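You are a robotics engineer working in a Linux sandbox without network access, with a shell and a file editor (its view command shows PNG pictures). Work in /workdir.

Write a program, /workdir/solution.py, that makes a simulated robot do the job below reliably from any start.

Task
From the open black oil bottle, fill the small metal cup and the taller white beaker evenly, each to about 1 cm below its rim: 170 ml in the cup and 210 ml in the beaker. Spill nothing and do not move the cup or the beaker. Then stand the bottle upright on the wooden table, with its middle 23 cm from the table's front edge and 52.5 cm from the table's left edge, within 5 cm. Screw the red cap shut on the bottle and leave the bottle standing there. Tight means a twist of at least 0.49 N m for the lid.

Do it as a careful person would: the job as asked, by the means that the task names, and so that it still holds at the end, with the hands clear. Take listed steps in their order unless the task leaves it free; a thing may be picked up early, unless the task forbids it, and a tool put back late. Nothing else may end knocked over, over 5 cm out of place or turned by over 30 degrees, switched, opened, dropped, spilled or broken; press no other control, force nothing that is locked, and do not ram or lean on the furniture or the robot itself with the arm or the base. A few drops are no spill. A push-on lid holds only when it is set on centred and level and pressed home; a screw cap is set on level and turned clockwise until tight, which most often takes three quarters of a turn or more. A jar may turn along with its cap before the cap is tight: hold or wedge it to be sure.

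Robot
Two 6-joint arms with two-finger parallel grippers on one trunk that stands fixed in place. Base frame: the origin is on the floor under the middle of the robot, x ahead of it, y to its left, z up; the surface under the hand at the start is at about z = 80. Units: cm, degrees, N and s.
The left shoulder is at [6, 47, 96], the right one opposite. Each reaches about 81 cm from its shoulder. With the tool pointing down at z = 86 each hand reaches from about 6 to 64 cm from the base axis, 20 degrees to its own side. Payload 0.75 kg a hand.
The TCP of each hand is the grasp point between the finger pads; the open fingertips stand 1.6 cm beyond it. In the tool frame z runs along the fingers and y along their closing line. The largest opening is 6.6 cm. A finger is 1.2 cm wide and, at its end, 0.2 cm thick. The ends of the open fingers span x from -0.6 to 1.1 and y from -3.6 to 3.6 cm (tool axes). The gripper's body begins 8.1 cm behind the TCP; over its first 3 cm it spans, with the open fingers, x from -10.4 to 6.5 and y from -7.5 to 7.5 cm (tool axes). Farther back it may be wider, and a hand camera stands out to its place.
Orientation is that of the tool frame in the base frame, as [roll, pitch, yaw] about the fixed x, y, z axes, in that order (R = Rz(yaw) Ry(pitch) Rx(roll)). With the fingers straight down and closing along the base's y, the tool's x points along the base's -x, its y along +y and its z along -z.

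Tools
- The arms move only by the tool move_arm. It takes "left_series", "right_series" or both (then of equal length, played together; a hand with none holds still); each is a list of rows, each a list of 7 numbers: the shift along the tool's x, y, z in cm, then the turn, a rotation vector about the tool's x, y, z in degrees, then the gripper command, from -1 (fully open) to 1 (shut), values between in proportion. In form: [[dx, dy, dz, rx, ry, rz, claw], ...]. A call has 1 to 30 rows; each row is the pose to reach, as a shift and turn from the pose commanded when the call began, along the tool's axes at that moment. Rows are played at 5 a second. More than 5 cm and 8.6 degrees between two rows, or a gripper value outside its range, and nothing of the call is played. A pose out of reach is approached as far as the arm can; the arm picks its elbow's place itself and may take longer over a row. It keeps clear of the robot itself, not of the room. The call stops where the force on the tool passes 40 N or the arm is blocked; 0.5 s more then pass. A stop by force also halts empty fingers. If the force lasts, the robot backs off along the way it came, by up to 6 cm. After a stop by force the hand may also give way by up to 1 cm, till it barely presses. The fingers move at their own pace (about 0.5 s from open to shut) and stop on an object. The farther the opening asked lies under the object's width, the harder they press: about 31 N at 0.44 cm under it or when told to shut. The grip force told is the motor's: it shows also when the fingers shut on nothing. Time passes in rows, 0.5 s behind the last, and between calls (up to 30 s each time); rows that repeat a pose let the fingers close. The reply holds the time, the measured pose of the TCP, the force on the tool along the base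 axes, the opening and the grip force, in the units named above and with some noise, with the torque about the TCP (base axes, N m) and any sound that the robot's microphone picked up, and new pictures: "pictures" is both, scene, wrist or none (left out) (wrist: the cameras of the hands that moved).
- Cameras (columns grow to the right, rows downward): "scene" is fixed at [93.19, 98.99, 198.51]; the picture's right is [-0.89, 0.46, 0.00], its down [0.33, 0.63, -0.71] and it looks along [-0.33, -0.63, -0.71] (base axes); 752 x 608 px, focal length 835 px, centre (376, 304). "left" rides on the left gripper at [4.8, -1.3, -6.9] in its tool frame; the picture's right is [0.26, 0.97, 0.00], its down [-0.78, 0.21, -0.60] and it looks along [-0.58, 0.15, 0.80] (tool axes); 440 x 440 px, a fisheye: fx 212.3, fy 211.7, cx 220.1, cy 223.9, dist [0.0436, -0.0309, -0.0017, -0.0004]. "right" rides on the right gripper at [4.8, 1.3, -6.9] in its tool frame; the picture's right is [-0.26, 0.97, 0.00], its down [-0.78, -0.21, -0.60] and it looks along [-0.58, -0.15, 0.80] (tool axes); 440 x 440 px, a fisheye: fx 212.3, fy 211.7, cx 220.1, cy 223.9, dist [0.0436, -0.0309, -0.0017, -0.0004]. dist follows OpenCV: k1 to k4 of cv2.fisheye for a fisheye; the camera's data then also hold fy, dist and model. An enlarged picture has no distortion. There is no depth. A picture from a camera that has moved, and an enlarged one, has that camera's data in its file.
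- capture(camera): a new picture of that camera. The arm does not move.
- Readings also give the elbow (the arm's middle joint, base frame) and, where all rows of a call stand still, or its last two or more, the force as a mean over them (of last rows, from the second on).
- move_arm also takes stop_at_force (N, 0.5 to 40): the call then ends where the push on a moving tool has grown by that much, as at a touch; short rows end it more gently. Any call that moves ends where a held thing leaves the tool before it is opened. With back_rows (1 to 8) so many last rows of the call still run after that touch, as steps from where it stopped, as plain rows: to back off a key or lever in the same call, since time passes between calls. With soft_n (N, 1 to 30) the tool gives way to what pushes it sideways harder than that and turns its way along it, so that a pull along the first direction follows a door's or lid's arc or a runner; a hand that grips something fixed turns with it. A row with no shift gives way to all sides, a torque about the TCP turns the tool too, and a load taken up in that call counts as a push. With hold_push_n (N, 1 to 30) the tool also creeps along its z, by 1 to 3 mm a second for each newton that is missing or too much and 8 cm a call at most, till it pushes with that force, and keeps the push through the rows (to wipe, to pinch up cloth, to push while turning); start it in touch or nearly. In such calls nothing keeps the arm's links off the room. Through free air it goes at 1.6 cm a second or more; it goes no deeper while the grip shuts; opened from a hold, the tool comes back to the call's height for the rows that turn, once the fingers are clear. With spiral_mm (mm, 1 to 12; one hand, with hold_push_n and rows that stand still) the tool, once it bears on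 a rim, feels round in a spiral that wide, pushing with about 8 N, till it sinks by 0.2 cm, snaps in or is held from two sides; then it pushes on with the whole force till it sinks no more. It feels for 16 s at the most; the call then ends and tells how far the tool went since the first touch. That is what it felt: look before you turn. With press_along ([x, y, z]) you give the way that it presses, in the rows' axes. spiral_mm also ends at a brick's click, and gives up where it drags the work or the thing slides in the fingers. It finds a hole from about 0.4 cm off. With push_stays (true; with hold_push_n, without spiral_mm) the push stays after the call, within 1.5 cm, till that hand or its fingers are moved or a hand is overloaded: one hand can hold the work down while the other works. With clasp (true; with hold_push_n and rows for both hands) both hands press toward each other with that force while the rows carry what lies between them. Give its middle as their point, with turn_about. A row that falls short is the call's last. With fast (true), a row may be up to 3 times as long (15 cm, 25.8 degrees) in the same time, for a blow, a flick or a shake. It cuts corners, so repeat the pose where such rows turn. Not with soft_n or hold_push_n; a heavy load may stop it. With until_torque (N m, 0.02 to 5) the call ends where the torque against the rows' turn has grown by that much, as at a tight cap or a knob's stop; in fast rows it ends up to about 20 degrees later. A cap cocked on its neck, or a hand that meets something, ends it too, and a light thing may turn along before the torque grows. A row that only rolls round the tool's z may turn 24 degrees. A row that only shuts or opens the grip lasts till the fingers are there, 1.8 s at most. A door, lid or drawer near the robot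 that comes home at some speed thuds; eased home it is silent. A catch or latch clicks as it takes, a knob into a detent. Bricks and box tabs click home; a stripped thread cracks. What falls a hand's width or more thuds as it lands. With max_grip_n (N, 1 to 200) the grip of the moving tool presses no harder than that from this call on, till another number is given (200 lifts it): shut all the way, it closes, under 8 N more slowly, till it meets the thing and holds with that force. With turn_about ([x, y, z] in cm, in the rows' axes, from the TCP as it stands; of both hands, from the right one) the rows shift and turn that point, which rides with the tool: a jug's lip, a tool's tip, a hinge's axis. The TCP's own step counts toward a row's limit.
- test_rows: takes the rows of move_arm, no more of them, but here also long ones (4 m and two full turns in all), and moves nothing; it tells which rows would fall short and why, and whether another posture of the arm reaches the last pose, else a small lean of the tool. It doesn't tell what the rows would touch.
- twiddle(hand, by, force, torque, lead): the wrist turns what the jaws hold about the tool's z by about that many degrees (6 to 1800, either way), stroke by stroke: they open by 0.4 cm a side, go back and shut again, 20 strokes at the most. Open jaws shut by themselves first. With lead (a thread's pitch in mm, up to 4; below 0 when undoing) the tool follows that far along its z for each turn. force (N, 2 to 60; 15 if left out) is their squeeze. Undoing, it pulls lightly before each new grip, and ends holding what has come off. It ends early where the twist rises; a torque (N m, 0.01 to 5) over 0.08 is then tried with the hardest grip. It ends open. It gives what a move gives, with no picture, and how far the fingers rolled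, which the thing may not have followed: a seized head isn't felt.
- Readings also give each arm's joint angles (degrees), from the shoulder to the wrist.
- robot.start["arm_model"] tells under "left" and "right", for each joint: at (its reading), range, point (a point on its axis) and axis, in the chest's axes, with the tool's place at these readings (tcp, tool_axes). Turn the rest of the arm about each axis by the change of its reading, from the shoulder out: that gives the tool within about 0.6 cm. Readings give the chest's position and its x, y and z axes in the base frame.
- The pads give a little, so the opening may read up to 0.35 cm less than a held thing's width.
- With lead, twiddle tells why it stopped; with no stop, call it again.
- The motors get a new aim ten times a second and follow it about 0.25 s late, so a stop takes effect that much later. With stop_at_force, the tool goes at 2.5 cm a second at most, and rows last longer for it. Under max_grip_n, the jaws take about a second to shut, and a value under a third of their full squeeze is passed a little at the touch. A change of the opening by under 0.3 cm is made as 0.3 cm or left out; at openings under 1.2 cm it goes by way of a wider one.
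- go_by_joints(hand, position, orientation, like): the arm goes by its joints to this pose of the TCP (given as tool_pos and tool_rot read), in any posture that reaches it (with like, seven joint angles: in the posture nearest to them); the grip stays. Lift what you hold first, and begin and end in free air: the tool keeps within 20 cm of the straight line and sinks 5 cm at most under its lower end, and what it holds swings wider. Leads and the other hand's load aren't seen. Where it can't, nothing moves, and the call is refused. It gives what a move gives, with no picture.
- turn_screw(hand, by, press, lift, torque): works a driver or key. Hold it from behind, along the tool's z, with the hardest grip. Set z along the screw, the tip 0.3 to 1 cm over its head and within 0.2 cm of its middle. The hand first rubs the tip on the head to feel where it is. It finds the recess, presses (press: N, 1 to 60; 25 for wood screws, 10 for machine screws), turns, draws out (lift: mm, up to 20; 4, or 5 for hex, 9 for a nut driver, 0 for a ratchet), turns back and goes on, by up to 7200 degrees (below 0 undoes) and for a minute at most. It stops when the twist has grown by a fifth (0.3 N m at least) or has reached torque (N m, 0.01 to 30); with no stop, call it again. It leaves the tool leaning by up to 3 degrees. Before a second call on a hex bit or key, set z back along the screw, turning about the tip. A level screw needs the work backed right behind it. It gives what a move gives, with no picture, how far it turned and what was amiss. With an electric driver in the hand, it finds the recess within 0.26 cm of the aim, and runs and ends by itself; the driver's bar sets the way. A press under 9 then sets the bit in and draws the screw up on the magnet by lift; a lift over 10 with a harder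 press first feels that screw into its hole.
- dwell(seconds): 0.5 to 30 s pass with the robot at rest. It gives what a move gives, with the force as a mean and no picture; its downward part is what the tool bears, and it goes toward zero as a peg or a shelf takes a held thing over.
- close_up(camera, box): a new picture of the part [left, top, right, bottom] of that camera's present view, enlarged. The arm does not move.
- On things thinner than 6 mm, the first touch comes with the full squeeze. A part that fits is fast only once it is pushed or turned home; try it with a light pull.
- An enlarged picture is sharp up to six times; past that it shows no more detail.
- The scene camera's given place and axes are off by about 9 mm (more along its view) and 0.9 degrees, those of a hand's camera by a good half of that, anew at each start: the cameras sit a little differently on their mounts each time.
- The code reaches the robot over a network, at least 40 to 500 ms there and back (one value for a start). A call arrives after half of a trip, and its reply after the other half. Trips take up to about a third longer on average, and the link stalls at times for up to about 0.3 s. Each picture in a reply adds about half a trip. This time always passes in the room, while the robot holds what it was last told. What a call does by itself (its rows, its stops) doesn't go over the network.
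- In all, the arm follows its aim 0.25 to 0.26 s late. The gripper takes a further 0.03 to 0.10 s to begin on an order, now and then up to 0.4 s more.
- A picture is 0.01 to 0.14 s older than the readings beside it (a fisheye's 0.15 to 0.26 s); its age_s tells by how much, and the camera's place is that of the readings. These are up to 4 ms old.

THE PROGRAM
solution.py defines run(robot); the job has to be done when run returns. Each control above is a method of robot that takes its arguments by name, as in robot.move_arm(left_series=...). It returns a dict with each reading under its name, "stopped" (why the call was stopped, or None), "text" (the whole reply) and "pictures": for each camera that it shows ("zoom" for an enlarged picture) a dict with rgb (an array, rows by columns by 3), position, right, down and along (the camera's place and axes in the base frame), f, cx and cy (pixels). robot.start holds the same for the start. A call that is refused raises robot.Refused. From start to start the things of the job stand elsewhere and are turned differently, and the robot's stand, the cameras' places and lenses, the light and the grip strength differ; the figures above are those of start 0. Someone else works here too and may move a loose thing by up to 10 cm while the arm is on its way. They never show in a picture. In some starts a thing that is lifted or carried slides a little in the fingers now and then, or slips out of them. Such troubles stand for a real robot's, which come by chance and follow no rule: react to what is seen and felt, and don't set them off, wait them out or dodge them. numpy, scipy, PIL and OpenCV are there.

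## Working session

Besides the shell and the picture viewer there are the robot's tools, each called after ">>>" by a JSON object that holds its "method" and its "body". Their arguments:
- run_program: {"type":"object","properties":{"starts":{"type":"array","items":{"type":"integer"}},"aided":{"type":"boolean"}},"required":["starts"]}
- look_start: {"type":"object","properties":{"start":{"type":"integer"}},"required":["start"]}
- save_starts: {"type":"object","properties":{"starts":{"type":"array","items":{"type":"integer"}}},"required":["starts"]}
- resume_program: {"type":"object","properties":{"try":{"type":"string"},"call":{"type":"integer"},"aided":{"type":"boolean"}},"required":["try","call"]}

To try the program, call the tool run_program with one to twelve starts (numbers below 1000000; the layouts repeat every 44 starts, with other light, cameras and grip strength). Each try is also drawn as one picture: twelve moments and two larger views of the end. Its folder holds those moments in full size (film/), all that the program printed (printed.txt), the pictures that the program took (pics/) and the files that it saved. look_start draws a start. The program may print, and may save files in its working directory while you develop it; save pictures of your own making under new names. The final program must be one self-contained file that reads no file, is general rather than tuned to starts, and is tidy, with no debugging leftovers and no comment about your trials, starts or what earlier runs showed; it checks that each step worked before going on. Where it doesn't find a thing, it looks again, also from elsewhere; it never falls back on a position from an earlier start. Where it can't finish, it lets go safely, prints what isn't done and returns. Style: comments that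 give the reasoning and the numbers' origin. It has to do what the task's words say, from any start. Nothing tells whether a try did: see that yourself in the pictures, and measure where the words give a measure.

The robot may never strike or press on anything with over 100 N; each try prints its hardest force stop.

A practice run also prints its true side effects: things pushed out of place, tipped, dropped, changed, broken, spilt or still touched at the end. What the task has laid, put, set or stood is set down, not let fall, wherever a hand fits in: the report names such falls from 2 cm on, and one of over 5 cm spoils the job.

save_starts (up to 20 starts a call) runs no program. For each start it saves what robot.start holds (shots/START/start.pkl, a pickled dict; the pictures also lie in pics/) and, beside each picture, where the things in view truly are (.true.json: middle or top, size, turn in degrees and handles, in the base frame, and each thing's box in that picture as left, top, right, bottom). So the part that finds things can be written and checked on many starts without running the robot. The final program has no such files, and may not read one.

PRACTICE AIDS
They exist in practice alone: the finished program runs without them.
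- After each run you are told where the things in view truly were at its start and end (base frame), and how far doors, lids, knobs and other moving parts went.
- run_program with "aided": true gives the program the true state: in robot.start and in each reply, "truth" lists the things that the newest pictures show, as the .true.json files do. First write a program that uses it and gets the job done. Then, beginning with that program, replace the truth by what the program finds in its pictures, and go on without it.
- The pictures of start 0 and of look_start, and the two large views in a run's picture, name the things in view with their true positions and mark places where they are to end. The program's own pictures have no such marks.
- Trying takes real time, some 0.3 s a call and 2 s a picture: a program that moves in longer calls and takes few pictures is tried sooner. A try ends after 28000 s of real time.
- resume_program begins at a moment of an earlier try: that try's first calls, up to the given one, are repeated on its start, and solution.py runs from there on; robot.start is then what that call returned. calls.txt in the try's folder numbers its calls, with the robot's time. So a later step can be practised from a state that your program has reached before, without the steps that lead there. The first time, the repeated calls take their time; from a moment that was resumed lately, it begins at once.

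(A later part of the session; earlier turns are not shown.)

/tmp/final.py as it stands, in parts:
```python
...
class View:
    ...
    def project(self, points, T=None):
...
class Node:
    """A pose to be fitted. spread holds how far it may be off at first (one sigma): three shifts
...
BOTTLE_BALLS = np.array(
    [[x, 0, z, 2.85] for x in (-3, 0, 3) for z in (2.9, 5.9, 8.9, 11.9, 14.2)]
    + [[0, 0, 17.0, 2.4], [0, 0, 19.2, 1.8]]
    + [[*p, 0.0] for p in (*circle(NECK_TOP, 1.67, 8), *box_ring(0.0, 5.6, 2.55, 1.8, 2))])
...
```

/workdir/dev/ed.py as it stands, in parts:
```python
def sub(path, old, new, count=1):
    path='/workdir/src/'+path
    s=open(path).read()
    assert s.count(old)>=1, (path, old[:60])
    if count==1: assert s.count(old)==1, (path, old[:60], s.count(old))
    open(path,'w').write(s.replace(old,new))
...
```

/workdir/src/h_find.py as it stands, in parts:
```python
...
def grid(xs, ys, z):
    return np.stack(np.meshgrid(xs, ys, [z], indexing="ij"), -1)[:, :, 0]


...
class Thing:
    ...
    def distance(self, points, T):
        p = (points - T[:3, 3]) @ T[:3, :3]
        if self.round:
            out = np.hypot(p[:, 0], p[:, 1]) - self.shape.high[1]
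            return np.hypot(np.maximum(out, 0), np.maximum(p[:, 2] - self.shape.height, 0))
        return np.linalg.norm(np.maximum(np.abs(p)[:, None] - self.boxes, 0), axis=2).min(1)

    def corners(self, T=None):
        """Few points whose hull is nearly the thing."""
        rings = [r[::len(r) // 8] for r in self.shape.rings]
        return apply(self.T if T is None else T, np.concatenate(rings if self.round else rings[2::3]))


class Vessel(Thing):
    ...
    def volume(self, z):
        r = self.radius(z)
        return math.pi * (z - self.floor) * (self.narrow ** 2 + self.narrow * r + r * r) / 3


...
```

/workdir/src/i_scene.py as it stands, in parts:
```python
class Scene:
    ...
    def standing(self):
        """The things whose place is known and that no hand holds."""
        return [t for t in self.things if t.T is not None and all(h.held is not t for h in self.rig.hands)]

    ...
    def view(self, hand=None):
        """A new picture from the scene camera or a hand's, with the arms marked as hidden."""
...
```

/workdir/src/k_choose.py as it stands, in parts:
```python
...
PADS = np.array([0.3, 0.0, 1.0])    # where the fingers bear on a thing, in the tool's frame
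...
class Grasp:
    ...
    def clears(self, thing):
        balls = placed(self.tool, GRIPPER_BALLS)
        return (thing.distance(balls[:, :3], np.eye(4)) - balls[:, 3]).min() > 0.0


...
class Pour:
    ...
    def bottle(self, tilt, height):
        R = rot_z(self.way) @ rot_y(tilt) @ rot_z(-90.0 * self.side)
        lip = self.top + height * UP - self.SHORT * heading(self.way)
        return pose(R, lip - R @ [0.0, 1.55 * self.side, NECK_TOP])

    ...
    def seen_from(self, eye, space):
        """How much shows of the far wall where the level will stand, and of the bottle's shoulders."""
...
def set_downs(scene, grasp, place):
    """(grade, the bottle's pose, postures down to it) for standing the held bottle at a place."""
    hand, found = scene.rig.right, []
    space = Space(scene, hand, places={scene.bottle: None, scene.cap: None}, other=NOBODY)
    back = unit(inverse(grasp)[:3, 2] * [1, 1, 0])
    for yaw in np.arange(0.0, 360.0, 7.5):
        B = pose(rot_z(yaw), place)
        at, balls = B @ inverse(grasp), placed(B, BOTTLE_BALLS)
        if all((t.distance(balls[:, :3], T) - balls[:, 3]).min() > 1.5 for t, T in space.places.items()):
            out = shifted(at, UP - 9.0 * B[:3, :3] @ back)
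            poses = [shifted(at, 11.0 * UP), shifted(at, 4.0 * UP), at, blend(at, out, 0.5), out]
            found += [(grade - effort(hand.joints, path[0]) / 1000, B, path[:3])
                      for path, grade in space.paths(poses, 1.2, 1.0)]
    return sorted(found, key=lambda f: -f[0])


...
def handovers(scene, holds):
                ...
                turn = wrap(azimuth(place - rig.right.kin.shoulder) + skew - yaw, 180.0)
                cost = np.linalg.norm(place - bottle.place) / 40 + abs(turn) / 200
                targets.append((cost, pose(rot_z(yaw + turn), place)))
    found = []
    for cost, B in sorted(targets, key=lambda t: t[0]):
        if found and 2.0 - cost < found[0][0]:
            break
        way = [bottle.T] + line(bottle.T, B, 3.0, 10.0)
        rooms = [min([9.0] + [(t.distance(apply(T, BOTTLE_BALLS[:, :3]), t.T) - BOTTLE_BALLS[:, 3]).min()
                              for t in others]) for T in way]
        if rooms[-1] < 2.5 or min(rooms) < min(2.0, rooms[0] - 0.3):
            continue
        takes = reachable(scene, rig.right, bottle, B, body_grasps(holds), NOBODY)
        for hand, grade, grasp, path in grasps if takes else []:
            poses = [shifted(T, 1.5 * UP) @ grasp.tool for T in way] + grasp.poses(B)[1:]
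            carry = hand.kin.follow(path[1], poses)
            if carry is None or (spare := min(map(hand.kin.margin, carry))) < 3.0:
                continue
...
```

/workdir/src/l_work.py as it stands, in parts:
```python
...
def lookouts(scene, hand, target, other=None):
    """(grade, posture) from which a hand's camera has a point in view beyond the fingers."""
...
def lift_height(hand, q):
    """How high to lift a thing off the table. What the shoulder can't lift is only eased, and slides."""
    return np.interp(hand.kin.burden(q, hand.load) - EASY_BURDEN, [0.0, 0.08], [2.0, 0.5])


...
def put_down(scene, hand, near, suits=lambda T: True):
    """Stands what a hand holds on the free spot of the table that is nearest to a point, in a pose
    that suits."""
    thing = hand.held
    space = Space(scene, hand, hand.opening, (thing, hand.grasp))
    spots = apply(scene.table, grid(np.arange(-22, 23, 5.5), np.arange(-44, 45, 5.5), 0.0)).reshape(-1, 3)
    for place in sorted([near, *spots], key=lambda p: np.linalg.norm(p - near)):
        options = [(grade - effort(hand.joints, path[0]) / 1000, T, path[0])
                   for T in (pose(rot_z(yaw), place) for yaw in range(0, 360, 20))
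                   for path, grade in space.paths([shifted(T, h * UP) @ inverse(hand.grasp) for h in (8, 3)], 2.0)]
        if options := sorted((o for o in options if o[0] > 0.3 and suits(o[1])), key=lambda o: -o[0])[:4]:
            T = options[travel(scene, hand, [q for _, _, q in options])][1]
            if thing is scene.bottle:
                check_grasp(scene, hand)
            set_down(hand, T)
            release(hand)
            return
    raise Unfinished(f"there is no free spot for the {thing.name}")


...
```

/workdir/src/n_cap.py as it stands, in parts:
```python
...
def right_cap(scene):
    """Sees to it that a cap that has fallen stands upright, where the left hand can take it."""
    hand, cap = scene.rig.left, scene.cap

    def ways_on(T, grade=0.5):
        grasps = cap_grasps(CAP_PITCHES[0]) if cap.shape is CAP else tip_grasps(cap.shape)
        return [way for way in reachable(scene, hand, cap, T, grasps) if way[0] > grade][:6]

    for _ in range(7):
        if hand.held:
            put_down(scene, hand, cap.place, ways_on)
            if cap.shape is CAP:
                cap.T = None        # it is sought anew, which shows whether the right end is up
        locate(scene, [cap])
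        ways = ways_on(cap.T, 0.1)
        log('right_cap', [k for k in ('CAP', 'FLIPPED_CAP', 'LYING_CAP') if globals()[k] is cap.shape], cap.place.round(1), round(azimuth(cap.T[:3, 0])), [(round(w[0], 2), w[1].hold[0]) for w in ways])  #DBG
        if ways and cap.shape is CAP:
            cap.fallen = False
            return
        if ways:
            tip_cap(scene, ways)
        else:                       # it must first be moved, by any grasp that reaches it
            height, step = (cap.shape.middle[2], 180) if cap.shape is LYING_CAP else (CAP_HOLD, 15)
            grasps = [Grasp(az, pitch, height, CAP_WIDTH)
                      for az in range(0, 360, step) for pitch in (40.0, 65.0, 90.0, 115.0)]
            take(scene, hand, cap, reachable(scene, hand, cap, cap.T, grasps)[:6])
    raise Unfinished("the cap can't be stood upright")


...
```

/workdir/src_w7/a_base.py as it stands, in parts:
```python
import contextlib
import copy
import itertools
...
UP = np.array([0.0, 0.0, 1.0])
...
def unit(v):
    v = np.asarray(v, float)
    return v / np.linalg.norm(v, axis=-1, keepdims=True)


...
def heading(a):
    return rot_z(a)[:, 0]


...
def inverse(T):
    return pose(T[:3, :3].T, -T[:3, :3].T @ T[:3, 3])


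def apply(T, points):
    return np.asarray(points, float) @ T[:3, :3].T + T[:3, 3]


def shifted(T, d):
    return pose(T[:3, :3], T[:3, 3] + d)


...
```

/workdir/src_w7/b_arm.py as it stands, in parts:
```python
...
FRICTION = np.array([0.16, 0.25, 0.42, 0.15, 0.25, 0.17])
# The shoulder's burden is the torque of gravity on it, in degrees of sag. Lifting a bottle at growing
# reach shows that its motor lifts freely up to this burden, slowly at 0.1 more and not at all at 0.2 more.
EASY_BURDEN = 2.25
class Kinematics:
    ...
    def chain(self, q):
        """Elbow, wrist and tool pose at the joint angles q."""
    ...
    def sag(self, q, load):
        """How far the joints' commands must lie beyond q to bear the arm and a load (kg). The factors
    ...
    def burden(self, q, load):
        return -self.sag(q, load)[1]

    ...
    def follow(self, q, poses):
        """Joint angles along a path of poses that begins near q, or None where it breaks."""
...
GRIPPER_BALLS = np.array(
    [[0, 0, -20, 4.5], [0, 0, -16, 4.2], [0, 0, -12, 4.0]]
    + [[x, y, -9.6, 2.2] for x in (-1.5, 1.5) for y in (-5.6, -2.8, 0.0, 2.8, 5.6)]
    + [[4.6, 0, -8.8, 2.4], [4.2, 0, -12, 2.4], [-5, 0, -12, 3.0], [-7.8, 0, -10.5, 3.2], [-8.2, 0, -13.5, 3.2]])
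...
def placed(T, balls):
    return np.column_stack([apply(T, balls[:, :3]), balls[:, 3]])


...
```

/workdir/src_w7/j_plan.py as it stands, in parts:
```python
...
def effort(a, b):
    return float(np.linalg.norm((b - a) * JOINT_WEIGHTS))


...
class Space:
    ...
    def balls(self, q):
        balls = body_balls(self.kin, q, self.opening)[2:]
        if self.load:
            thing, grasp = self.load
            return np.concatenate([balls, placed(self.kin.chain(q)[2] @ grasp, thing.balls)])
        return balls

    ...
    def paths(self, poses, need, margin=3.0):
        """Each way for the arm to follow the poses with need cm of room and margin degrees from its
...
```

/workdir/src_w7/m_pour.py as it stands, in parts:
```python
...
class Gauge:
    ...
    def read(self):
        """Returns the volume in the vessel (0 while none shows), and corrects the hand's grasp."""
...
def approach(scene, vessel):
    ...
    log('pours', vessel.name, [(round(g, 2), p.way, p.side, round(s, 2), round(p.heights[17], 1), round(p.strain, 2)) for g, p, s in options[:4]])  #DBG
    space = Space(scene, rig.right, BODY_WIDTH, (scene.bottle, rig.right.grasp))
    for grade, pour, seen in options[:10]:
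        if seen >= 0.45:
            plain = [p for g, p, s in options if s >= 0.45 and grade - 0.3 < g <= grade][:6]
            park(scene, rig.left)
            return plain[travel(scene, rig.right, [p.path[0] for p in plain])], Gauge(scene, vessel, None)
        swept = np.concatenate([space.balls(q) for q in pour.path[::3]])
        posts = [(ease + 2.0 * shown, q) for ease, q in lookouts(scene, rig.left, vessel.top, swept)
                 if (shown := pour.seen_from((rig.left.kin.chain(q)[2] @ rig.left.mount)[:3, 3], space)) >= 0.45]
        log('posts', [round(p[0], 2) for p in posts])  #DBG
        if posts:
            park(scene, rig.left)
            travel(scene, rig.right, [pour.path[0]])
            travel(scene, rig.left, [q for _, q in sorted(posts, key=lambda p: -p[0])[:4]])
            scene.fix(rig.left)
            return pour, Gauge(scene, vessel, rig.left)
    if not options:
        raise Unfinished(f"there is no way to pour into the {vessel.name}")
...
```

```bash
cd /workdir && head -22 runs/040_start551/log.txt | cut -c1-170; echo; head -14 runs/040_start561/log.txt | cut -c1-170; echo; grep -n "" runs/040_start547/log.txt | sed -n '1,8p' | cut -c1-170; grep -n -B6 "sight cap" runs/040_start547/log.txt | cut -c1-150 | head -20
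```

```text
[1 1] troubles 1
[11 2] off [-0.91  0.1   0.  ] cam [ 75.  83. 175.] [array([ 0.9, -0.2, -0.2, -3. , -0.6, -1.3, -1.1,  0.4, -0.1]), array([-0.2, -0.3, -0.4,  0.9, -1.5,  3.7, -1.4,  0.2,
[11 2] bottle [32.11 -5.26] [0.03 0.04] -2.1
[11 2] cup None None 
[11 2] beaker [ 52.82 -18.66] [-0.07 -0.06] 
[11 2] cap [28.06  8.75] [-0.03 -0.05] 
[12 2] travel left 0 27 [ -5. -14.  86.   0.  88.   0.]
[14 15] travel right 0 27 [ -5. -14.  86.   0.  88.   0.]
[16 21] travel left 0 9 [ 15. -14. 103.  29.  84. -78.]
[22 29] travel left 0 9 [ -5. -14.  86.   0.  88.   0.]
[26 38] holds {(10.0, 11.0): 1.0, (0.0, 12.5): 1.0, (20.0, 12.5): 1.0} 6 [(0.81, (20.0, 12.5)), (0.77, (20.0, 12.5)), (0.55, (10.0, 11.0)), (0.51, (10.0, 11.0)), (0.47, (
[26 38] travel right 0 43 [ 94.  24. 108. -74.  78. 130.]
[36 56] sight bottle 0.85 1.0 [ 0.06 -0.1 ] 0.9
[39 64] at r tcp [31.23 -5.35 93.15] op 6.59 0.0 [33.0, -5.4, 91.1] -175.0 0 False 
[40 66] shut r tcp [31.23 -5.34 93.17] op 5.73 28.3 [33.0, -5.4, 91.2] -175.0 0 False 
[41 68] lifted r tcp [31.35 -5.55 94.94] op 5.73 28.9 [33.1, -5.7, 92.9] -176.0 0 True 
[42 68] pours cup [(1.22, 337.5, -1, 0.87, 2.5, 0.0), (1.17, 337.5, -1, 0.87, 2.5, 0.0), (1.13, 67.5, 1, 1.0, 2.5, 0.0), (0.95, 75.0, 1, 1.0, 4.6, 0.0)]
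[42 68] travel right 0 22 [ 38.  16.  97. -89. -27.  78.]
[53 84] track 0.85 0.89 [ 0.2 -0.2 -0.2 -0.5]
[56 90]   tilt 80.00/79.88 V 0 Q 0.0 v 0.99 0.95 b 0.86 0.43 [-0.   0.   0.2 -0.2] depth 7.50 [-0.7  0.1  2.9] 79
[58 92]   tilt 80.50/80.34 V 0 Q 0.0 v 0.99 0.95 b 0.88 0.45 [-0.   0.   0.2 -0.1] depth 7.50 [-0.6  0.1  2.9] 80
[60 94]   tilt 80.84/80.76 V 0 Q 0.0 v 0.99 0.96 b 0.89 0.45 [-0.   0.   0.2 -0. ] depth 7.50 [-0.7  0.1  2.9] 80

[1 1] troubles 1
[12 2] off [-0.85  0.66  0.  ] cam [ 94.  80. 166.] [array([ 0.5,  0.1,  0. , -1.6, -0.6, -1. , -0.6,  0.1, -0.2]), array([-0.5, -0.2, -0. ,  1.7,  0.2,  4.2, -0.6,  0. ,
[12 2] bottle None None 
[12 2] cup [ 56.31 -17.51] [ 0.66 -0.17] 
[12 2] beaker [ 40.97 -18.08] [ 0.52 -0.44] 
[12 2] cap [28.26 12.69] [ 0.11 -0.47] 
[14 2] travel left 0 26 [ -5. -14.  86.   0.  88.   0.]
[16 15] travel right 0 27 [ -5. -14.  86.   0.  88.   0.]
[18 21] travel left 0 8 [ 14. -15. 105.  29.  84. -80.]
[24 29] travel left 0 9 [ -5. -14.  86.   0.  88.   0.]
[27 41] holds {(10.0, 11.0): 1.0, (0.0, 12.5): 1.0, (20.0, 12.5): 1.0} 6 [(0.8, (20.0, 12.5)), (0.77, (20.0, 12.5)), (0.44, (10.0, 11.0)), (0.41, (10.0, 11.0)), (0.36, (0
[27 41] travel right 0 50 [101.  15. 123. -80.  72. 135.]
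[37 60] sight bottle 0.84 1.0 [ 0.02 -0.07] 2.2
[41 69] at r tcp [26.8  -5.64 93.  ] op 6.6 0.1 [28.1, -5.6, 91.1] 18.0 0 False 

1:[1 1] troubles 1
2:[12 2] off [-0.4   0.81  0.  ] cam [ 77. 102. 158.] [array([ 0.3, -0.1, -0.2, -1.3, -0.8, -0.1, -0.6,  0.3, -0.2]), array([ 0.2, -0.2, -0.3, -0.4, -0.7, -0.5, -0.5,  0.
3:[12 2] bottle [25.19 -5.56] [0.09 0.13] -1.0
4:[12 2] cup [ 56.96 -24.69] [0.06 0.01] 
5:[12 2] beaker [ 38.94 -20.95] [ 0.04 -0.06] 
6:[12 2] cap None None 
7:[14 2] holds {(10.0, 11.0): 0.55, (0.0, 12.5): 0.55, (20.0, 12.5): 0.55} 4 [(0.75, (20.0, 12.5)), (0.47, (10.0, 11.0)), (0.36, (0.0, 12.5)), (0.25, (20.0, 12.5))] [-0.5
8:[14 2] travel left 0 27 [ -5. -14.  86.   0.  88.   0.]
85-[192 236] travel left 0 19 [ -5. -14.  86.   0.  88.   0.]
86-[195 245] travel right 0 16 [ -5. -14.  86.   0.  38.   0.]
87-[199 254] travel left 0 9 [  6. -20. 108.  30.  88. -83.]
88-[204 261] travel left 0 9 [ -5. -14.  86.   0.  88.   0.]
89-[206 269] cap 55.0 [0.89, 0.89, 0.88, 0.88]
90-[206 269] travel left 0 20 [  43.   23.   98.   42.   57. -100.]
91:[214 280] sight cap 1.0 1.0 [-0.01  0.04] 0.0
```

```bash
cd /workdir && grep -n '.\{109,\}' src/*.py | grep -v '#DBG' | cut -c1-190; echo; cat dev/lint.py | head -40
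```

```text
src/b_arm.py:69:        upper, fore, hand = np.diff([self.shoulder, elbow, wrist, T[:3, 3]], axis=0) @ heading(self.sign * q[0])
src/b_arm.py:108:    + [[4.6, 0, -8.8, 2.4], [4.2, 0, -12, 2.4], [-5, 0, -12, 3.0], [-7.8, 0, -10.5, 3.2], [-8.2, 0, -13.5, 3.2]])
src/i_scene.py:122:            rings = view.project(end.mean(0) + np.multiply.outer([0.9, 1.15, 1.4, 1.8, 1.87], unit(end - end.mean(0))))
src/i_scene.py:183:        node = Node(tool @ hand.taken, (0.7, across, 0.7, 0, 5.0, 0), apply(inverse(hand.taken), PADS), tool[:3, :3])
src/j_plan.py:66:        return min([99.0] + [(t.distance(balls[:, :3], T) - balls[:, 3]).min() for t, T in self.places.items()])
src/k_choose.py:122:            neck = apply(B, [[x, 0.0, z] for x, z in ((-5, 15), (-3, 18), (0, 19), (0, 21), (3, 18), (5, 15))])
src/k_choose.py:254:    for place in bottle.place + grid(np.arange(-25.0, 26.0, 5.0), np.arange(-20.0, 21.0, 5.0), 0.0).reshape(-1, 3):
src/k_choose.py:279:            grade -= 4.0 * max(0.0, rig.right.kin.burden(takes[0][2][0], bottle.weight) + 0.07 - EASY_BURDEN)
src/l_work.py:62:    sights = np.array([*spots, scene.goal + 20.0 * UP, *(apply(t.T, t.shape.middle) for t in scene.standing())])
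src/l_work.py:244:                   for path, grade in space.paths([shifted(T, h * UP) @ inverse(hand.grasp) for h in (8, 3)], 2.0)]
src/l_work.py:265:        carry = hand.kin.follow(hand.joints, [shifted(T, lift_height(hand, q) * UP) for T, q in zip(tools, low)])
src/m_pour.py:108:                 if (shown := pour.seen_from((rig.left.kin.chain(q)[2] @ rig.left.mount)[:3, 3], space)) >= 0.45]
src/m_pour.py:131:    """Yields the tilts to go to, from one at which nothing flows, until the vessel is about to hold volume."""

import ast,sys,builtins
f=sys.argv[1] if len(sys.argv)>1 else '/workdir/solution.py'
src=open(f).read(); tree=ast.parse(src)
def names(n,ctx): return {x.id for x in ast.walk(n) if isinstance(x,ast.Name) and isinstance(x.ctx,ctx)}
glob=set()
for n in tree.body:
    if isinstance(n,(ast.FunctionDef,ast.ClassDef)): glob.add(n.name)
    elif isinstance(n,(ast.Import,ast.ImportFrom)): glob|={(a.asname or a.name) for a in n.names}
    elif isinstance(n,ast.Assign):
        for t in n.targets: glob|=names(t,ast.Store)
used=names(tree,ast.Load)
print('unused globals',sorted(glob-used-{'run'}))
funcs=[n for n in tree.body if isinstance(n,ast.FunctionDef)]+[m for c in tree.body if isinstance(c,ast.ClassDef) for m in c.body if isinstance(m,ast.FunctionDef)]
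for fn in funcs:
    args={a.arg for x in ast.walk(fn) if isinstance(x,ast.arguments) for a in x.args+x.kwonlyargs+[y for y in(x.vararg,x.kwarg) if y]}
    inner={x.name for x in ast.walk(fn) if isinstance(x,(ast.FunctionDef,ast.ExceptHandler)) and x is not fn and x.name}
    local=names(fn,ast.Store)|args|inner; load=names(fn,ast.Load)
    for v in sorted(local-load-{'_','self'}): print('unused local',v,'in',fn.name)
    for v in sorted(load-local-glob):
        if not hasattr(builtins,v): print('undefined',v,'in',fn.name)
attrs={n.attr for n in ast.walk(tree) if isinstance(n,ast.Attribute) and isinstance(n.ctx,ast.Load)}
print('unused methods',[m.name for c in tree.body if isinstance(c,ast.ClassDef) for m in c.body if isinstance(m,ast.FunctionDef) and m.name not in attrs and not m.name.startswith('__')])
print('unread attrs',sorted({n.attr for n in ast.walk(tree) if isinstance(n,ast.Attribute) and isinstance(n.ctx,ast.Store)}-attrs))
defs={n.name:n for n in tree.body if isinstance(n,ast.FunctionDef)}
for c in tree.body:
    if isinstance(c,ast.ClassDef):
        for m in c.body:
            if isinstance(m,ast.FunctionDef) and m.name=='__init__': defs[c.name]=m
for n in ast.walk(tree):
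    if isinstance(n,ast.Call) and isinstance(n.func,ast.Name) and n.func.id in defs and not any(isinstance(a,ast.Starred) for a in n.args):
        a=defs[n.func.id].args; nm=[x.arg for x in a.args if x.arg!='self']; need=len(nm)-len(a.defaults)
        kw=[k.arg for k in n.keywords]
        if (len(n.args)>len(nm) and not a.vararg) or any(x not in kw for x in nm[len(n.args):need]) or (not a.kwarg and any(k not in nm+[x.arg for x in a.kwonlyargs] for k in kw)): print('bad call',n.func.id,'line',n.lineno)
```

```bash
cd /workdir && python3 - <<'EOF'
exec(open('dev/ed.py').read())
sub('a_base.py','import contextlib\n','''"""Fills the cup and the beaker from the oil bottle, stands the bottle at its place and caps it.

The table, the things and the cameras' true poses are found by fitting known outlines to the edges
in pictures. The arms' readings are some degrees off, so each arm is calibrated by its own camera
wherever it has to be exact. The right hand takes the bottle by its flat sides and tilts it about
its lip while a camera reads the level in the vessel. It then stands the bottle and keeps hold of
it, while the left hand sets the cap on and turns it until the twist shows that it is tight.

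Every step plans from the state it finds and checks its result. When a thing has been moved or has
slipped, the step raises Setback and is done anew. What can't be done ends the job with the hands
clear, and is printed.
"""

import contextlib
''')
sub('b_arm.py','''        upper, fore, hand = np.diff([self.shoulder, elbow, wrist, T[:3, 3]], axis=0) @ heading(self.sign * q[0])
''','''        links = np.diff([self.shoulder, elbow, wrist, T[:3, 3]], axis=0)
        upper, fore, hand = links @ heading(self.sign * q[0])
''')
sub('b_arm.py','''    + [[4.6, 0, -8.8, 2.4], [4.2, 0, -12, 2.4], [-5, 0, -12, 3.0], [-7.8, 0, -10.5, 3.2], [-8.2, 0, -13.5, 3.2]])''','''    + [[4.6, 0, -8.8, 2.4], [4.2, 0, -12, 2.4]]
    + [[-5, 0, -12, 3.0], [-7.8, 0, -10.5, 3.2], [-8.2, 0, -13.5, 3.2]])''')
sub('b_arm.py','''# The shoulder's burden is the torque of gravity on it, in degrees of sag. Lifting a bottle at growing
# reach shows that its motor lifts freely up to this burden, slowly at 0.1 more and not at all at 0.2 more.''','''# The shoulder's burden is the torque of gravity on it, in degrees of sag. As measured with a load at
# growing reach, its motor lifts freely up to this burden, slowly at 0.1 more and not at all at 0.2 more.''')
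sub('i_scene.py','''            rings = view.project(end.mean(0) + np.multiply.outer([0.9, 1.15, 1.4, 1.8, 1.87], unit(end - end.mean(0))))
''','''            radii = [0.9, 1.15, 1.4, 1.8, 1.87]     # three on its face and two on its rim
            rings = view.project(end.mean(0) + np.multiply.outer(radii, unit(end - end.mean(0))))
''')
sub('i_scene.py','''        node = Node(tool @ hand.taken, (0.7, across, 0.7, 0, 5.0, 0), apply(inverse(hand.taken), PADS), tool[:3, :3])
''','''        pads = apply(inverse(hand.taken), PADS)
        node = Node(tool @ hand.taken, (0.7, across, 0.7, 0, 5.0, 0), pads, tool[:3, :3])
''')
sub('j_plan.py','''        return min([99.0] + [(t.distance(balls[:, :3], T) - balls[:, 3]).min() for t, T in self.places.items()])''','''        return min((t.clearance(balls, T) for t, T in self.places.items()), default=np.inf)''')
sub('h_find.py','''    def corners(self, T=None):''','''    def clearance(self, balls, T):
        return (self.distance(balls[:, :3], T) - balls[:, 3]).min()

    def corners(self, T=None):''')
sub('k_choose.py','''        balls = placed(self.tool, GRIPPER_BALLS)
        return (thing.distance(balls[:, :3], np.eye(4)) - balls[:, 3]).min() > 0.0''','''        return thing.clearance(placed(self.tool, GRIPPER_BALLS), np.eye(4)) > 0.0''')
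sub('k_choose.py','''        if all((t.distance(balls[:, :3], T) - balls[:, 3]).min() > 1.5 for t, T in space.places.items()):''','''        if all(t.clearance(balls, T) > 1.5 for t, T in space.places.items()):''')
sub('k_choose.py','''        rooms = [min([9.0] + [(t.distance(apply(T, BOTTLE_BALLS[:, :3]), t.T) - BOTTLE_BALLS[:, 3]).min()
                              for t in others]) for T in way]''','''        rooms = [min([9.0] + [t.clearance(placed(T, BOTTLE_BALLS), t.T) for t in others]) for T in way]''')
sub('k_choose.py','''            neck = apply(B, [[x, 0.0, z] for x, z in ((-5, 15), (-3, 18), (0, 19), (0, 21), (3, 18), (5, 15))])''','''            neck = apply(B, [[-5, 0, 15], [-3, 0, 18], [0, 0, 19], [0, 0, 21], [3, 0, 18], [5, 0, 15]])''')
sub('k_choose.py','''    for place in bottle.place + grid(np.arange(-25.0, 26.0, 5.0), np.arange(-20.0, 21.0, 5.0), 0.0).reshape(-1, 3):''','''    for place in bottle.place + grid(range(-25, 26, 5), range(-20, 21, 5), 0.0).reshape(-1, 3):''')
sub('k_choose.py','''            grade -= 4.0 * max(0.0, rig.right.kin.burden(takes[0][2][0], bottle.weight) + 0.07 - EASY_BURDEN)''','''            burden = rig.right.kin.burden(takes[0][2][0], bottle.weight) + 0.07
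            grade -= 4.0 * max(0.0, burden - EASY_BURDEN)''')
sub('l_work.py','''    sights = np.array([*spots, scene.goal + 20.0 * UP, *(apply(t.T, t.shape.middle) for t in scene.standing())])''','''    things = [apply(t.T, t.shape.middle) for t in scene.standing()]
    sights = np.array([*spots, *things, scene.goal + 20.0 * UP])''')
sub('l_work.py','''        options = [(grade - effort(hand.joints, path[0]) / 1000, T, path[0])
                   for T in (pose(rot_z(yaw), place) for yaw in range(0, 360, 20))
                   for path, grade in space.paths([shifted(T, h * UP) @ inverse(hand.grasp) for h in (8, 3)], 2.0)]
''','''        options = []
        for T in (pose(rot_z(yaw), place) for yaw in range(0, 360, 20)):
            poses = [shifted(T, height * UP) @ inverse(hand.grasp) for height in (8.0, 3.0)]
            options += [(grade - effort(hand.joints, path[0]) / 1000, T, path[0])
                        for path, grade in space.paths(poses, 2.0)]
''')
sub('l_work.py','''        carry = hand.kin.follow(hand.joints, [shifted(T, lift_height(hand, q) * UP) for T, q in zip(tools, low)])
''','''        lifted = [shifted(T, lift_height(hand, q) * UP) for T, q in zip(tools, low)]
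        carry = hand.kin.follow(hand.joints, lifted)
''')
sub('m_pour.py','''        posts = [(ease + 2.0 * shown, q) for ease, q in lookouts(scene, rig.left, vessel.top, swept)
                 if (shown := pour.seen_from((rig.left.kin.chain(q)[2] @ rig.left.mount)[:3, 3], space)) >= 0.45]
''','''        posts = []
        for ease, q in lookouts(scene, rig.left, vessel.top, swept):
            shown = pour.seen_from(apply(rig.left.kin.chain(q)[2], rig.left.mount[:3, 3]), space)
            if shown >= 0.45:
                posts.append((ease + 2.0 * shown, q))
''')
sub('m_pour.py','''    """Yields the tilts to go to, from one at which nothing flows, until the vessel is about to hold volume."""''','''    """Yields the tilts to go to, from one at which nothing flows, until the volume is about to be in."""''')
sub('n_cap.py','''    for _ in range(7):
        if hand.held:''','''    for _ in range(7):      # two quarter turns do it; more are for a misjudged end or a further slip
        if hand.held:''')
EOF
./final.sh /tmp/final.py && ./build.sh exp/common.py src/z_run.py
```

```text
2588 lines, longest 108
unused globals []
unused local eye in visible
unused methods []
unread attrs []
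2720 solution.py
```

>>> {"method": "run_program", "body": {"starts": [608,610,612,613,614,584,572,574,576,599,604,611], "aided": true}}

```text
start 608: the program ran to its end; ended at 437 s after 331 calls; force stops 0; side effects: none; picture: runs/052_start608/film.png
truly, at the start (base frame, cm): motor oil bottle middle [44.8, 0.8, 91.1], turned -72.0 degrees; oil cup middle [63.4, -10.7, 83.8], turned 6.0 degrees; coolant beaker middle [35.0, -25.7, 84.5], turned 70.0 degrees; long wooden table top [50.0, 7.5, 80.0], turned 90.0 degrees; lid middle [29.0, 5.7, 81.1], turned 90.0 degrees
truly, at the end (base frame, cm): motor oil bottle middle [42.8, 7.8, 91.1], turned -91.0 degrees; oil cup middle [63.4, -10.7, 83.8], turned 6.0 degrees; coolant beaker middle [35.0, -25.7, 84.5], turned 70.0 degrees; long wooden table top [50.0, 7.5, 80.0], turned 90.0 degrees; lid middle [42.8, 7.8, 101.5], turned -70.0 degrees
cup depth 0.86 V 170 (match 0.96 seen 1.00) beaker depth 1.16 V 213 (match 0.97 seen 1.00)
Cup and beaker are filled, and the bottle stands at its place with the cap tight.

start 610: the program ran to its end; ended at 500 s after 363 calls; force stops 0; side effects: none; picture: runs/052_start610/film.png
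truly, at the start (base frame, cm): motor oil bottle middle [28.7, 5.4, 91.1], turned -171.0 degrees; oil cup middle [50.6, -17.5, 83.8], turned -121.0 degrees; coolant beaker middle [32.1, -14.4, 84.5], turned -142.0 degrees; long wooden table top [50.0, 2.5, 80.0], turned 90.0 degrees; lid middle [23.8, 13.0, 81.1], turned 90.0 degrees
truly, at the end (base frame, cm): motor oil bottle middle [42.9, 2.5, 91.1], turned -98.0 degrees; oil cup middle [50.6, -17.5, 83.8], turned -121.0 degrees; coolant beaker middle [32.1, -14.4, 84.5], turned -142.0 degrees; long wooden table top [50.0, 2.5, 80.0], turned 90.0 degrees
cup depth 1.10 V 162 (match 1.00 seen 1.00) beaker depth 1.16 V 213 (match 1.00 seen 1.00)
Cup and beaker are filled, and the bottle stands at its place with the cap tight.

start 612: the program ran to its end; ended at 439 s after 320 calls; force stops 0; side effects: none; picture: runs/052_start612/film.png
truly, at the start (base frame, cm): motor oil bottle middle [33.9, -14.6, 91.1], turned 86.0 degrees; oil cup middle [55.9, -15.9, 83.8], turned -94.0 degrees; coolant beaker middle [43.6, -41.5, 84.5], turned -70.0 degrees; long wooden table top [50.0, 7.5, 80.0], turned 90.0 degrees; lid middle [29.0, -1.2, 81.1], turned 90.0 degrees
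truly, at the end (base frame, cm): motor oil bottle middle [43.4, 7.0, 91.1], turned 80.0 degrees; oil cup middle [55.9, -15.9, 83.8], turned -94.0 degrees; coolant beaker middle [43.6, -41.5, 84.5], turned -70.0 degrees; long wooden table top [50.0, 7.5, 80.0], turned 90.0 degrees
cup depth 1.04 V 164 (match 0.97 seen 0.99) beaker depth 1.13 V 214 (match 0.89 seen 0.96)
Cup and beaker are filled, and the bottle stands at its place with the cap tight.

start 613: the program ran to its end; ended at 472 s after 341 calls; force stops 0; side effects: none; picture: runs/052_start613/film.png
truly, at the start (base frame, cm): motor oil bottle middle [46.8, 1.6, 91.1], turned 119.0 degrees; oil cup middle [62.8, -11.1, 83.8], turned 117.0 degrees; coolant beaker middle [33.5, -7.9, 84.5], turned 91.0 degrees; long wooden table top [50.0, 7.5, 80.0], turned 90.0 degrees; lid middle [29.0, 10.3, 81.1], turned 90.0 degrees
truly, at the end (base frame, cm): motor oil bottle middle [43.4, 7.5, 91.1], turned 88.0 degrees; oil cup middle [62.8, -11.1, 83.8], turned 117.0 degrees; coolant beaker middle [33.5, -7.9, 84.5], turned 91.0 degrees; long wooden table top [50.0, 7.5, 80.0], turned 90.0 degrees; lid middle [43.4, 7.5, 101.5], turned -93.0 degrees
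cup depth 1.04 V 164 (match 1.00 seen 0.98) beaker depth 1.28 V 209 (match 1.00 seen 0.97)
Cup and beaker are filled, and the bottle stands at its place with the cap tight.

start 614: the program ran to its end; ended at 558 s after 335 calls; force stops 0; side effects: none; picture: runs/052_start614/film.png
truly, at the start (base frame, cm): motor oil bottle middle [24.5, -11.0, 91.1], turned 137.0 degrees; oil cup middle [52.2, -20.7, 83.8], turned 53.0 degrees; coolant beaker middle [40.6, -20.9, 84.5], turned -60.0 degrees; long wooden table top [50.0, 2.5, 80.0], turned 90.0 degrees; lid middle [29.0, 4.3, 81.1], turned 90.0 degrees
truly, at the end (base frame, cm): motor oil bottle middle [43.2, 2.3, 91.1], turned 103.0 degrees; oil cup middle [52.2, -20.7, 83.8], turned 53.0 degrees; coolant beaker middle [40.6, -20.9, 84.5], turned -60.0 degrees; long wooden table top [50.0, 2.5, 80.0], turned 90.0 degrees
cup depth 1.04 V 164 (match 0.95 seen 1.00) beaker depth 1.16 V 213 (match 0.98 seen 1.00)
Cup and beaker are filled, and the bottle stands at its place with the cap tight.

start 584: the program ran to its end; ended at 433 s after 326 calls; force stops 0; side effects: none; picture: runs/052_start584/film.png
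truly, at the start (base frame, cm): motor oil bottle middle [32.3, -18.6, 91.1], turned -106.0 degrees; oil cup middle [59.5, -18.6, 83.8], turned -126.0 degrees; coolant beaker middle [37.2, -37.4, 84.5], turned -92.0 degrees; long wooden table top [55.0, 2.5, 80.0], turned 90.0 degrees; lid middle [34.0, 0.5, 81.1], turned 90.0 degrees
truly, at the end (base frame, cm): motor oil bottle middle [48.3, 2.3, 91.1], turned -90.0 degrees; oil cup middle [59.5, -18.6, 83.8], turned -126.0 degrees; coolant beaker middle [37.2, -37.4, 84.5], turned -92.0 degrees; long wooden table top [55.0, 2.5, 80.0], turned 90.0 degrees
cup depth 0.89 V 169 (match 0.98 seen 1.00) beaker depth 1.13 V 214 (match 1.00 seen 0.98)
Cup and beaker are filled, and the bottle stands at its place with the cap tight.

start 572: the program ran to its end; ended at 468 s after 301 calls; force stops 0; side effects: none; picture: runs/052_start572/film.png
truly, at the start (base frame, cm): motor oil bottle middle [36.7, 0.8, 91.1], turned 4.0 degrees; oil cup middle [52.8, -16.8, 83.8], turned 176.0 degrees; coolant beaker middle [30.0, -23.2, 84.5], turned 167.0 degrees; long wooden table top [50.0, 2.5, 80.0], turned 90.0 degrees; lid middle [23.3, 13.0, 81.1], turned 90.0 degrees
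truly, at the end (base frame, cm): motor oil bottle middle [43.2, 2.7, 91.1], turned 74.0 degrees; oil cup middle [52.8, -16.8, 83.8], turned 176.0 degrees; coolant beaker middle [30.0, -23.2, 84.5], turned 167.0 degrees; long wooden table top [50.0, 2.5, 80.0], turned 90.0 degrees
cup depth 1.10 V 162 (match 0.98 seen 1.00) beaker depth 1.16 V 213 (match 0.98 seen 0.99)
Cup and beaker are filled, and the bottle stands at its place with the cap tight.

start 574: the program ran to its end; ended at 524 s after 357 calls; force stops 0; side effects: none; picture: runs/052_start574/film.png
truly, at the start (base frame, cm): motor oil bottle middle [63.1, 8.9, 91.1], turned -137.0 degrees; oil cup middle [69.6, -9.7, 83.8], turned 37.0 degrees; coolant beaker middle [44.0, -18.1, 84.5], turned 173.0 degrees; long wooden table top [50.0, -2.5, 80.0], turned 90.0 degrees; lid middle [44.9, 8.0, 81.1], turned 90.0 degrees
truly, at the end (base frame, cm): motor oil bottle middle [44.2, -2.3, 91.1], turned -173.0 degrees; oil cup middle [69.6, -9.7, 83.8], turned 37.0 degrees; coolant beaker middle [44.0, -18.1, 84.5], turned 173.0 degrees; long wooden table top [50.0, -2.5, 80.0], turned 90.0 degrees
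cup depth 0.95 V 167 (match 0.73 seen 1.00) beaker depth 1.34 V 207 (match 0.70 seen 1.00)
Cup and beaker are filled, and the bottle stands at its place with the cap tight.

start 576: the program ran to its end; ended at 527 s after 376 calls; force stops 0; side effects: none; picture: runs/052_start576/film.png
truly, at the start (base frame, cm): motor oil bottle middle [62.1, 8.9, 91.1], turned -47.0 degrees; oil cup middle [71.6, -10.3, 83.8], turned 156.0 degrees; coolant beaker middle [53.5, -12.3, 84.5], turned -36.0 degrees; long wooden table top [50.0, 2.5, 80.0], turned 90.0 degrees
truly, at the end (base frame, cm): motor oil bottle middle [42.8, 2.2, 91.1], turned 30.0 degrees; oil cup middle [71.6, -10.3, 83.8], turned 156.0 degrees; coolant beaker middle [53.5, -12.3, 84.5], turned -36.0 degrees; long wooden table top [50.0, 2.5, 80.0], turned 90.0 degrees
cup depth 1.01 V 165 (match 0.95 seen 1.00) beaker depth 1.19 V 212 (match 0.98 seen 1.00)
Cup and beaker are filled, and the bottle stands at its place with the cap tight.

start 599: the program ran to its end; ended at 503 s after 338 calls; force stops 0; side effects: none; picture: runs/052_start599/film.png
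truly, at the start (base frame, cm): motor oil bottle middle [66.8, 9.5, 91.1], turned -131.0 degrees; oil cup middle [68.6, -6.3, 83.8], turned 65.0 degrees; coolant beaker middle [54.9, -18.8, 84.5], turned 18.0 degrees; long wooden table top [50.0, 7.5, 80.0], turned 90.0 degrees
truly, at the end (base frame, cm): motor oil bottle middle [43.5, 7.5, 91.1], turned -90.0 degrees; oil cup middle [68.6, -6.3, 83.8], turned 65.0 degrees; coolant beaker middle [54.9, -18.8, 84.5], turned 18.0 degrees; long wooden table top [50.0, 7.5, 80.0], turned 90.0 degrees
cup depth 0.92 V 168 (match 0.92 seen 1.00) beaker depth 1.13 V 214 (match 0.99 seen 1.00)
Cup and beaker are filled, and the bottle stands at its place with the cap tight.

start 604: the program ran to its end; ended at 486 s after 343 calls; force stops 0; side effects: none; picture: runs/052_start604/film.png
truly, at the start (base frame, cm): motor oil bottle middle [44.6, -8.2, 91.1], turned 36.0 degrees; oil cup middle [73.4, -12.5, 83.8], turned -18.0 degrees; coolant beaker middle [65.3, -24.7, 84.5], turned -4.0 degrees; long wooden table top [50.0, -2.5, 80.0], turned 90.0 degrees; lid middle [44.3, 8.0, 81.1], turned 90.0 degrees
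truly, at the end (base frame, cm): motor oil bottle middle [43.5, -3.0, 91.1], turned 104.0 degrees; oil cup middle [73.4, -12.5, 83.8], turned -18.0 degrees; coolant beaker middle [65.3, -24.7, 84.5], turned -4.0 degrees; long wooden table top [50.0, -2.5, 80.0], turned 90.0 degrees
cup depth 0.92 V 168 (match 0.99 seen 0.98) beaker depth 1.25 V 210 (match 0.95 seen 0.96)
Cup and beaker are filled, and the bottle stands at its place with the cap tight.

start 611: the program ran to its end; ended at 496 s after 356 calls; force stops 0; side effects: none; picture: runs/052_start611/film.png
truly, at the start (base frame, cm): motor oil bottle middle [50.9, -5.5, 91.1], turned 68.0 degrees; oil cup middle [72.3, -16.2, 83.8], turned 103.0 degrees; coolant beaker middle [62.3, -12.5, 84.5], turned -137.0 degrees; long wooden table top [50.0, -2.5, 80.0], turned 90.0 degrees; lid middle [40.8, 8.0, 81.1], turned 90.0 degrees
truly, at the end (base frame, cm): motor oil bottle middle [42.9, -2.3, 91.1], turned 7.0 degrees; oil cup middle [72.3, -16.2, 83.8], turned 103.0 degrees; coolant beaker middle [62.3, -12.5, 84.5], turned -137.0 degrees; long wooden table top [50.0, -2.5, 80.0], turned 90.0 degrees
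cup depth 0.98 V 166 (match 0.92 seen 1.00) beaker depth 1.19 V 212 (match 1.00 seen 1.00)
Cup and beaker are filled, and the bottle stands at its place with the cap tight.
```

```bash
cd /workdir && for d in runs/052_*; do echo == $d; grep -h "TEXT\|SETB\|TRUTH\|spiral\|rise\|UNFIN\|handover\|posts" $d/log.txt | cut -c1-170; grep -h "^\[[0-9 ]*\] [0-9]*:" $d/log.txt | tail -2 | sed 's/l tcp.*op//' | awk '{n=NF; s=""; for(i=(n>12?n-11:1);i<=n;i++) s=s" "$i; print s}' | cut -c1-200; done
```

```text
== runs/052_start572
 195:0.03(-0.05/0.1/3.75) 210:-0.08(0.01/-0.07/3.75) 225:-0.04(-0.01/-0.01/3.75) 240:0.15(-0.21/0.17/3.75) 3.75 33.5 [42.7, 2.9, 101.6] -9.0 1 True
 435] 255:0.42(-0.35/0.56/3.81) 270:0.73(-0.66/0.87/3.75) 285:0.83(-0.67/1.05/3.78) 3.78 31.6 [43.1, 2.7, 101.6] -38.0 0 True
== runs/052_start574
[19 16] handover 1.01 left (30.0, 20.7) [50.21257798 -2.47753741] 17.271315599541403
[336 488]    TRUTH moved lid [43.5, -1.7, 101.7] [44.1, -2.4, 101.6] -141.0 0 [array([44., -3., 94.]), array([ 46.,  -4., 103.])]
 225:-0.02(-0.18/-0.16/3.83) 240:0.10(-0.21/0.04/3.83) 255:0.34(-0.35/0.39/3.83) 270:0.65(-0.8/0.56/3.77) 3.77 29.3 [44.1, -2.4, 101.6] -132.0 0 True
 486] 285:0.76(-0.76/0.83/3.78) 300:0.47(-0.51/0.49/3.74) 315:0.50(-0.52/0.55/3.58) 3.58 29.2 [43.5, -1.7, 101.6] -140.0 1 True
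== runs/052_start576
[16 2] handover 1.24 left (10.0, 11.0) [40.98473285 -2.03097293] 172.68951397039874
[316 403] spiral 2.0
[357 496]    TRUTH moved lid [42.3, 3.0, 101.7] [43.0, 2.4, 101.6] -81.0 1 [array([41.,  1., 93.]), array([ 42.,   1., 103.])]
 218:0.00(0.0/0.04/3.84) 232:-0.04(0.04/-0.01/3.84) 248:0.25(-0.23/0.29/3.84) 262:0.39(-0.42/0.38/3.81) 3.81 32.1 [43.1, 2.1, 101.6] -74.0 0 True
 278:0.60(-0.5/0.73/3.84) 292:0.71(-0.65/0.79/3.78) 308:0.58(-0.56/0.63/3.66) 322:0.44(-0.47/0.44/3.44) 3.44 27.2 [42.3, 3.0, 101.6] -80.0 2 True
== runs/052_start584
[272 317] spiral 2.0
 195:0.03(-0.04/0.06/3.76) 210:-0.03(0.08/0.05/3.76) 225:0.11(-0.05/0.21/3.76) 240:-0.02(0.03/0.04/3.76) 3.76 33.2 [48.1, 2.6, 101.6] -72.0 0 True
 405] 255:-0.03(-0.03/-0.05/3.78) 270:0.76(-0.55/1.0/3.76) 285:1.03(-0.85/1.25/3.76) 3.76 31.7 [48.5, 2.6, 101.6] -105.0 1 True
== runs/052_start599
[16 2] handover 0.93 left (30.0, 20.7) [52.06396631 -0.61664961] 45.25016940418239
 225:-0.06(0.07/-0.03/3.77) 240:0.05(-0.07/0.04/3.77) 255:0.38(-0.27/0.51/3.77) 270:0.60(-0.49/0.74/3.77) 3.77 33.4 [43.7, 7.6, 101.6] -89.0 1 True
 [318 467] 285:0.91(-0.7/1.14/3.77) 3.77 31.1 [43.3, 7.9, 101.6] -90.0 1 True
== runs/052_start604
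[332 470]    TRUTH moved lid [43.2, -2.3, 101.7] [43.5, -3.0, 101.5] -136.0 0 [array([45., -4., 93.]), array([ 36.,  63., 118.])]
 188:0.10(-0.19/0.01/3.77) 202:0.06(-0.17/-0.05/3.77) 218:0.18(-0.19/0.18/3.77) 232:-0.03(-0.09/-0.13/3.77) 3.77 32.7 [43.1, -2.6, 101.6] -97.0 1 True
 248:0.04(-0.05/0.06/3.85) 262:0.54(-0.48/0.64/3.85) 278:0.67(-0.58/0.79/3.77) 292:0.89(-0.73/1.07/3.77) 3.77 31.1 [43.2, -2.2, 101.7] -136.0 2 True
== runs/052_start608
 225:-0.08(0.1/-0.03/3.81) 240:0.01(-0.02/0.02/3.81) 255:0.40(-0.26/0.55/3.79) 270:0.80(-0.62/1.01/3.81) 3.81 33.1 [42.9, 7.9, 101.6] -66.0 0 True
 [314 410] 285:0.90(-0.78/1.04/3.79) 3.79 33.2 [42.9, 8.1, 101.6] -70.0 1 True
== runs/052_start610
 230:-0.06(0.05/-0.01/3.81) 243:0.02(0.03/0.12/3.81) 256:0.10(-0.04/0.19/3.78) 270:0.41(-0.34/0.52/3.78) 3.78 32.9 [43.1, 2.5, 101.6] -25.0 0 True
 472] 284:0.83(-0.71/1.0/3.78) 297:0.67(-0.6/0.79/3.78) 310:0.88(-0.85/0.96/3.7) 3.7 28.7 [42.8, 2.9, 101.6] -34.0 1 True
== runs/052_start611
 218:-0.04(-0.03/-0.06/3.82) 232:-0.12(0.13/-0.07/3.82) 248:0.21(-0.2/0.26/3.82) 262:0.58(-0.58/0.63/3.82) 3.82 31.3 [43.0, -2.4, 101.6] -133.0 0 True
 [335 462] 278:0.70(-0.67/0.78/3.77) 292:0.81(-0.75/0.92/3.77) 3.77 30.6 [42.9, -2.2, 101.6] -143.0 1 True
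== runs/052_start612
[310 425]    TRUTH moved lid [43.3, 7.8, 101.7] [43.4, 7.0, 101.5] -100.0 0 [array([43.,  6., 94.]), array([ 35.,  63., 117.])]
 206:0.14(-0.05/0.27/3.82) 220:0.00(-0.03/0.02/3.82) 234:0.04(-0.03/0.08/3.82) 248:0.10(-0.16/0.07/3.82) 3.82 33.0 [43.3, 7.4, 101.6] -76.0 0 True
 409] 261:0.61(-0.51/0.75/3.84) 275:0.78(-0.67/0.93/3.78) 289:0.91(-0.76/1.1/3.78) 3.78 30.7 [43.5, 7.8, 101.7] -101.0 2 True
== runs/052_start613
[15 2] handover 1.81 left (10.0, 11.0) [46.94163741 -3.10885839] 107.97410020264029
 225:0.06(0.04/0.13/3.81) 240:0.12(-0.02/0.19/3.81) 255:0.13(-0.11/0.13/3.81) 270:0.82(-0.54/1.08/3.81) 3.81 32.8 [43.4, 7.8, 101.6] -89.0 0 True
 [324 446] 285:0.93(-0.75/1.1/3.77) 3.77 32.9 [43.4, 7.9, 101.6] -94.0 1 True
== runs/052_start614
[18 16] handover 1.6 left (10.0, 11.0) [ 28.96431885 -10.61020524] 87.05379836817704
[324 538]    TRUTH moved lid [42.8, 3.1, 101.7] [43.2, 2.3, 101.5] -82.0 0 [array([43.,  2., 93.]), array([ 39.,  51., 117.])]
 225:-0.00(0.03/-0.02/3.8) 240:0.08(-0.01/0.12/3.8) 255:0.20(-0.14/0.23/3.8) 270:0.87(-0.62/1.09/3.8) 3.8 32.6 [43.2, 2.8, 101.6] -79.0 1 True
 [316 522] 285:0.86(-0.68/1.02/3.8) 3.8 31.9 [42.9, 3.2, 101.7] -83.0 2 True
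```

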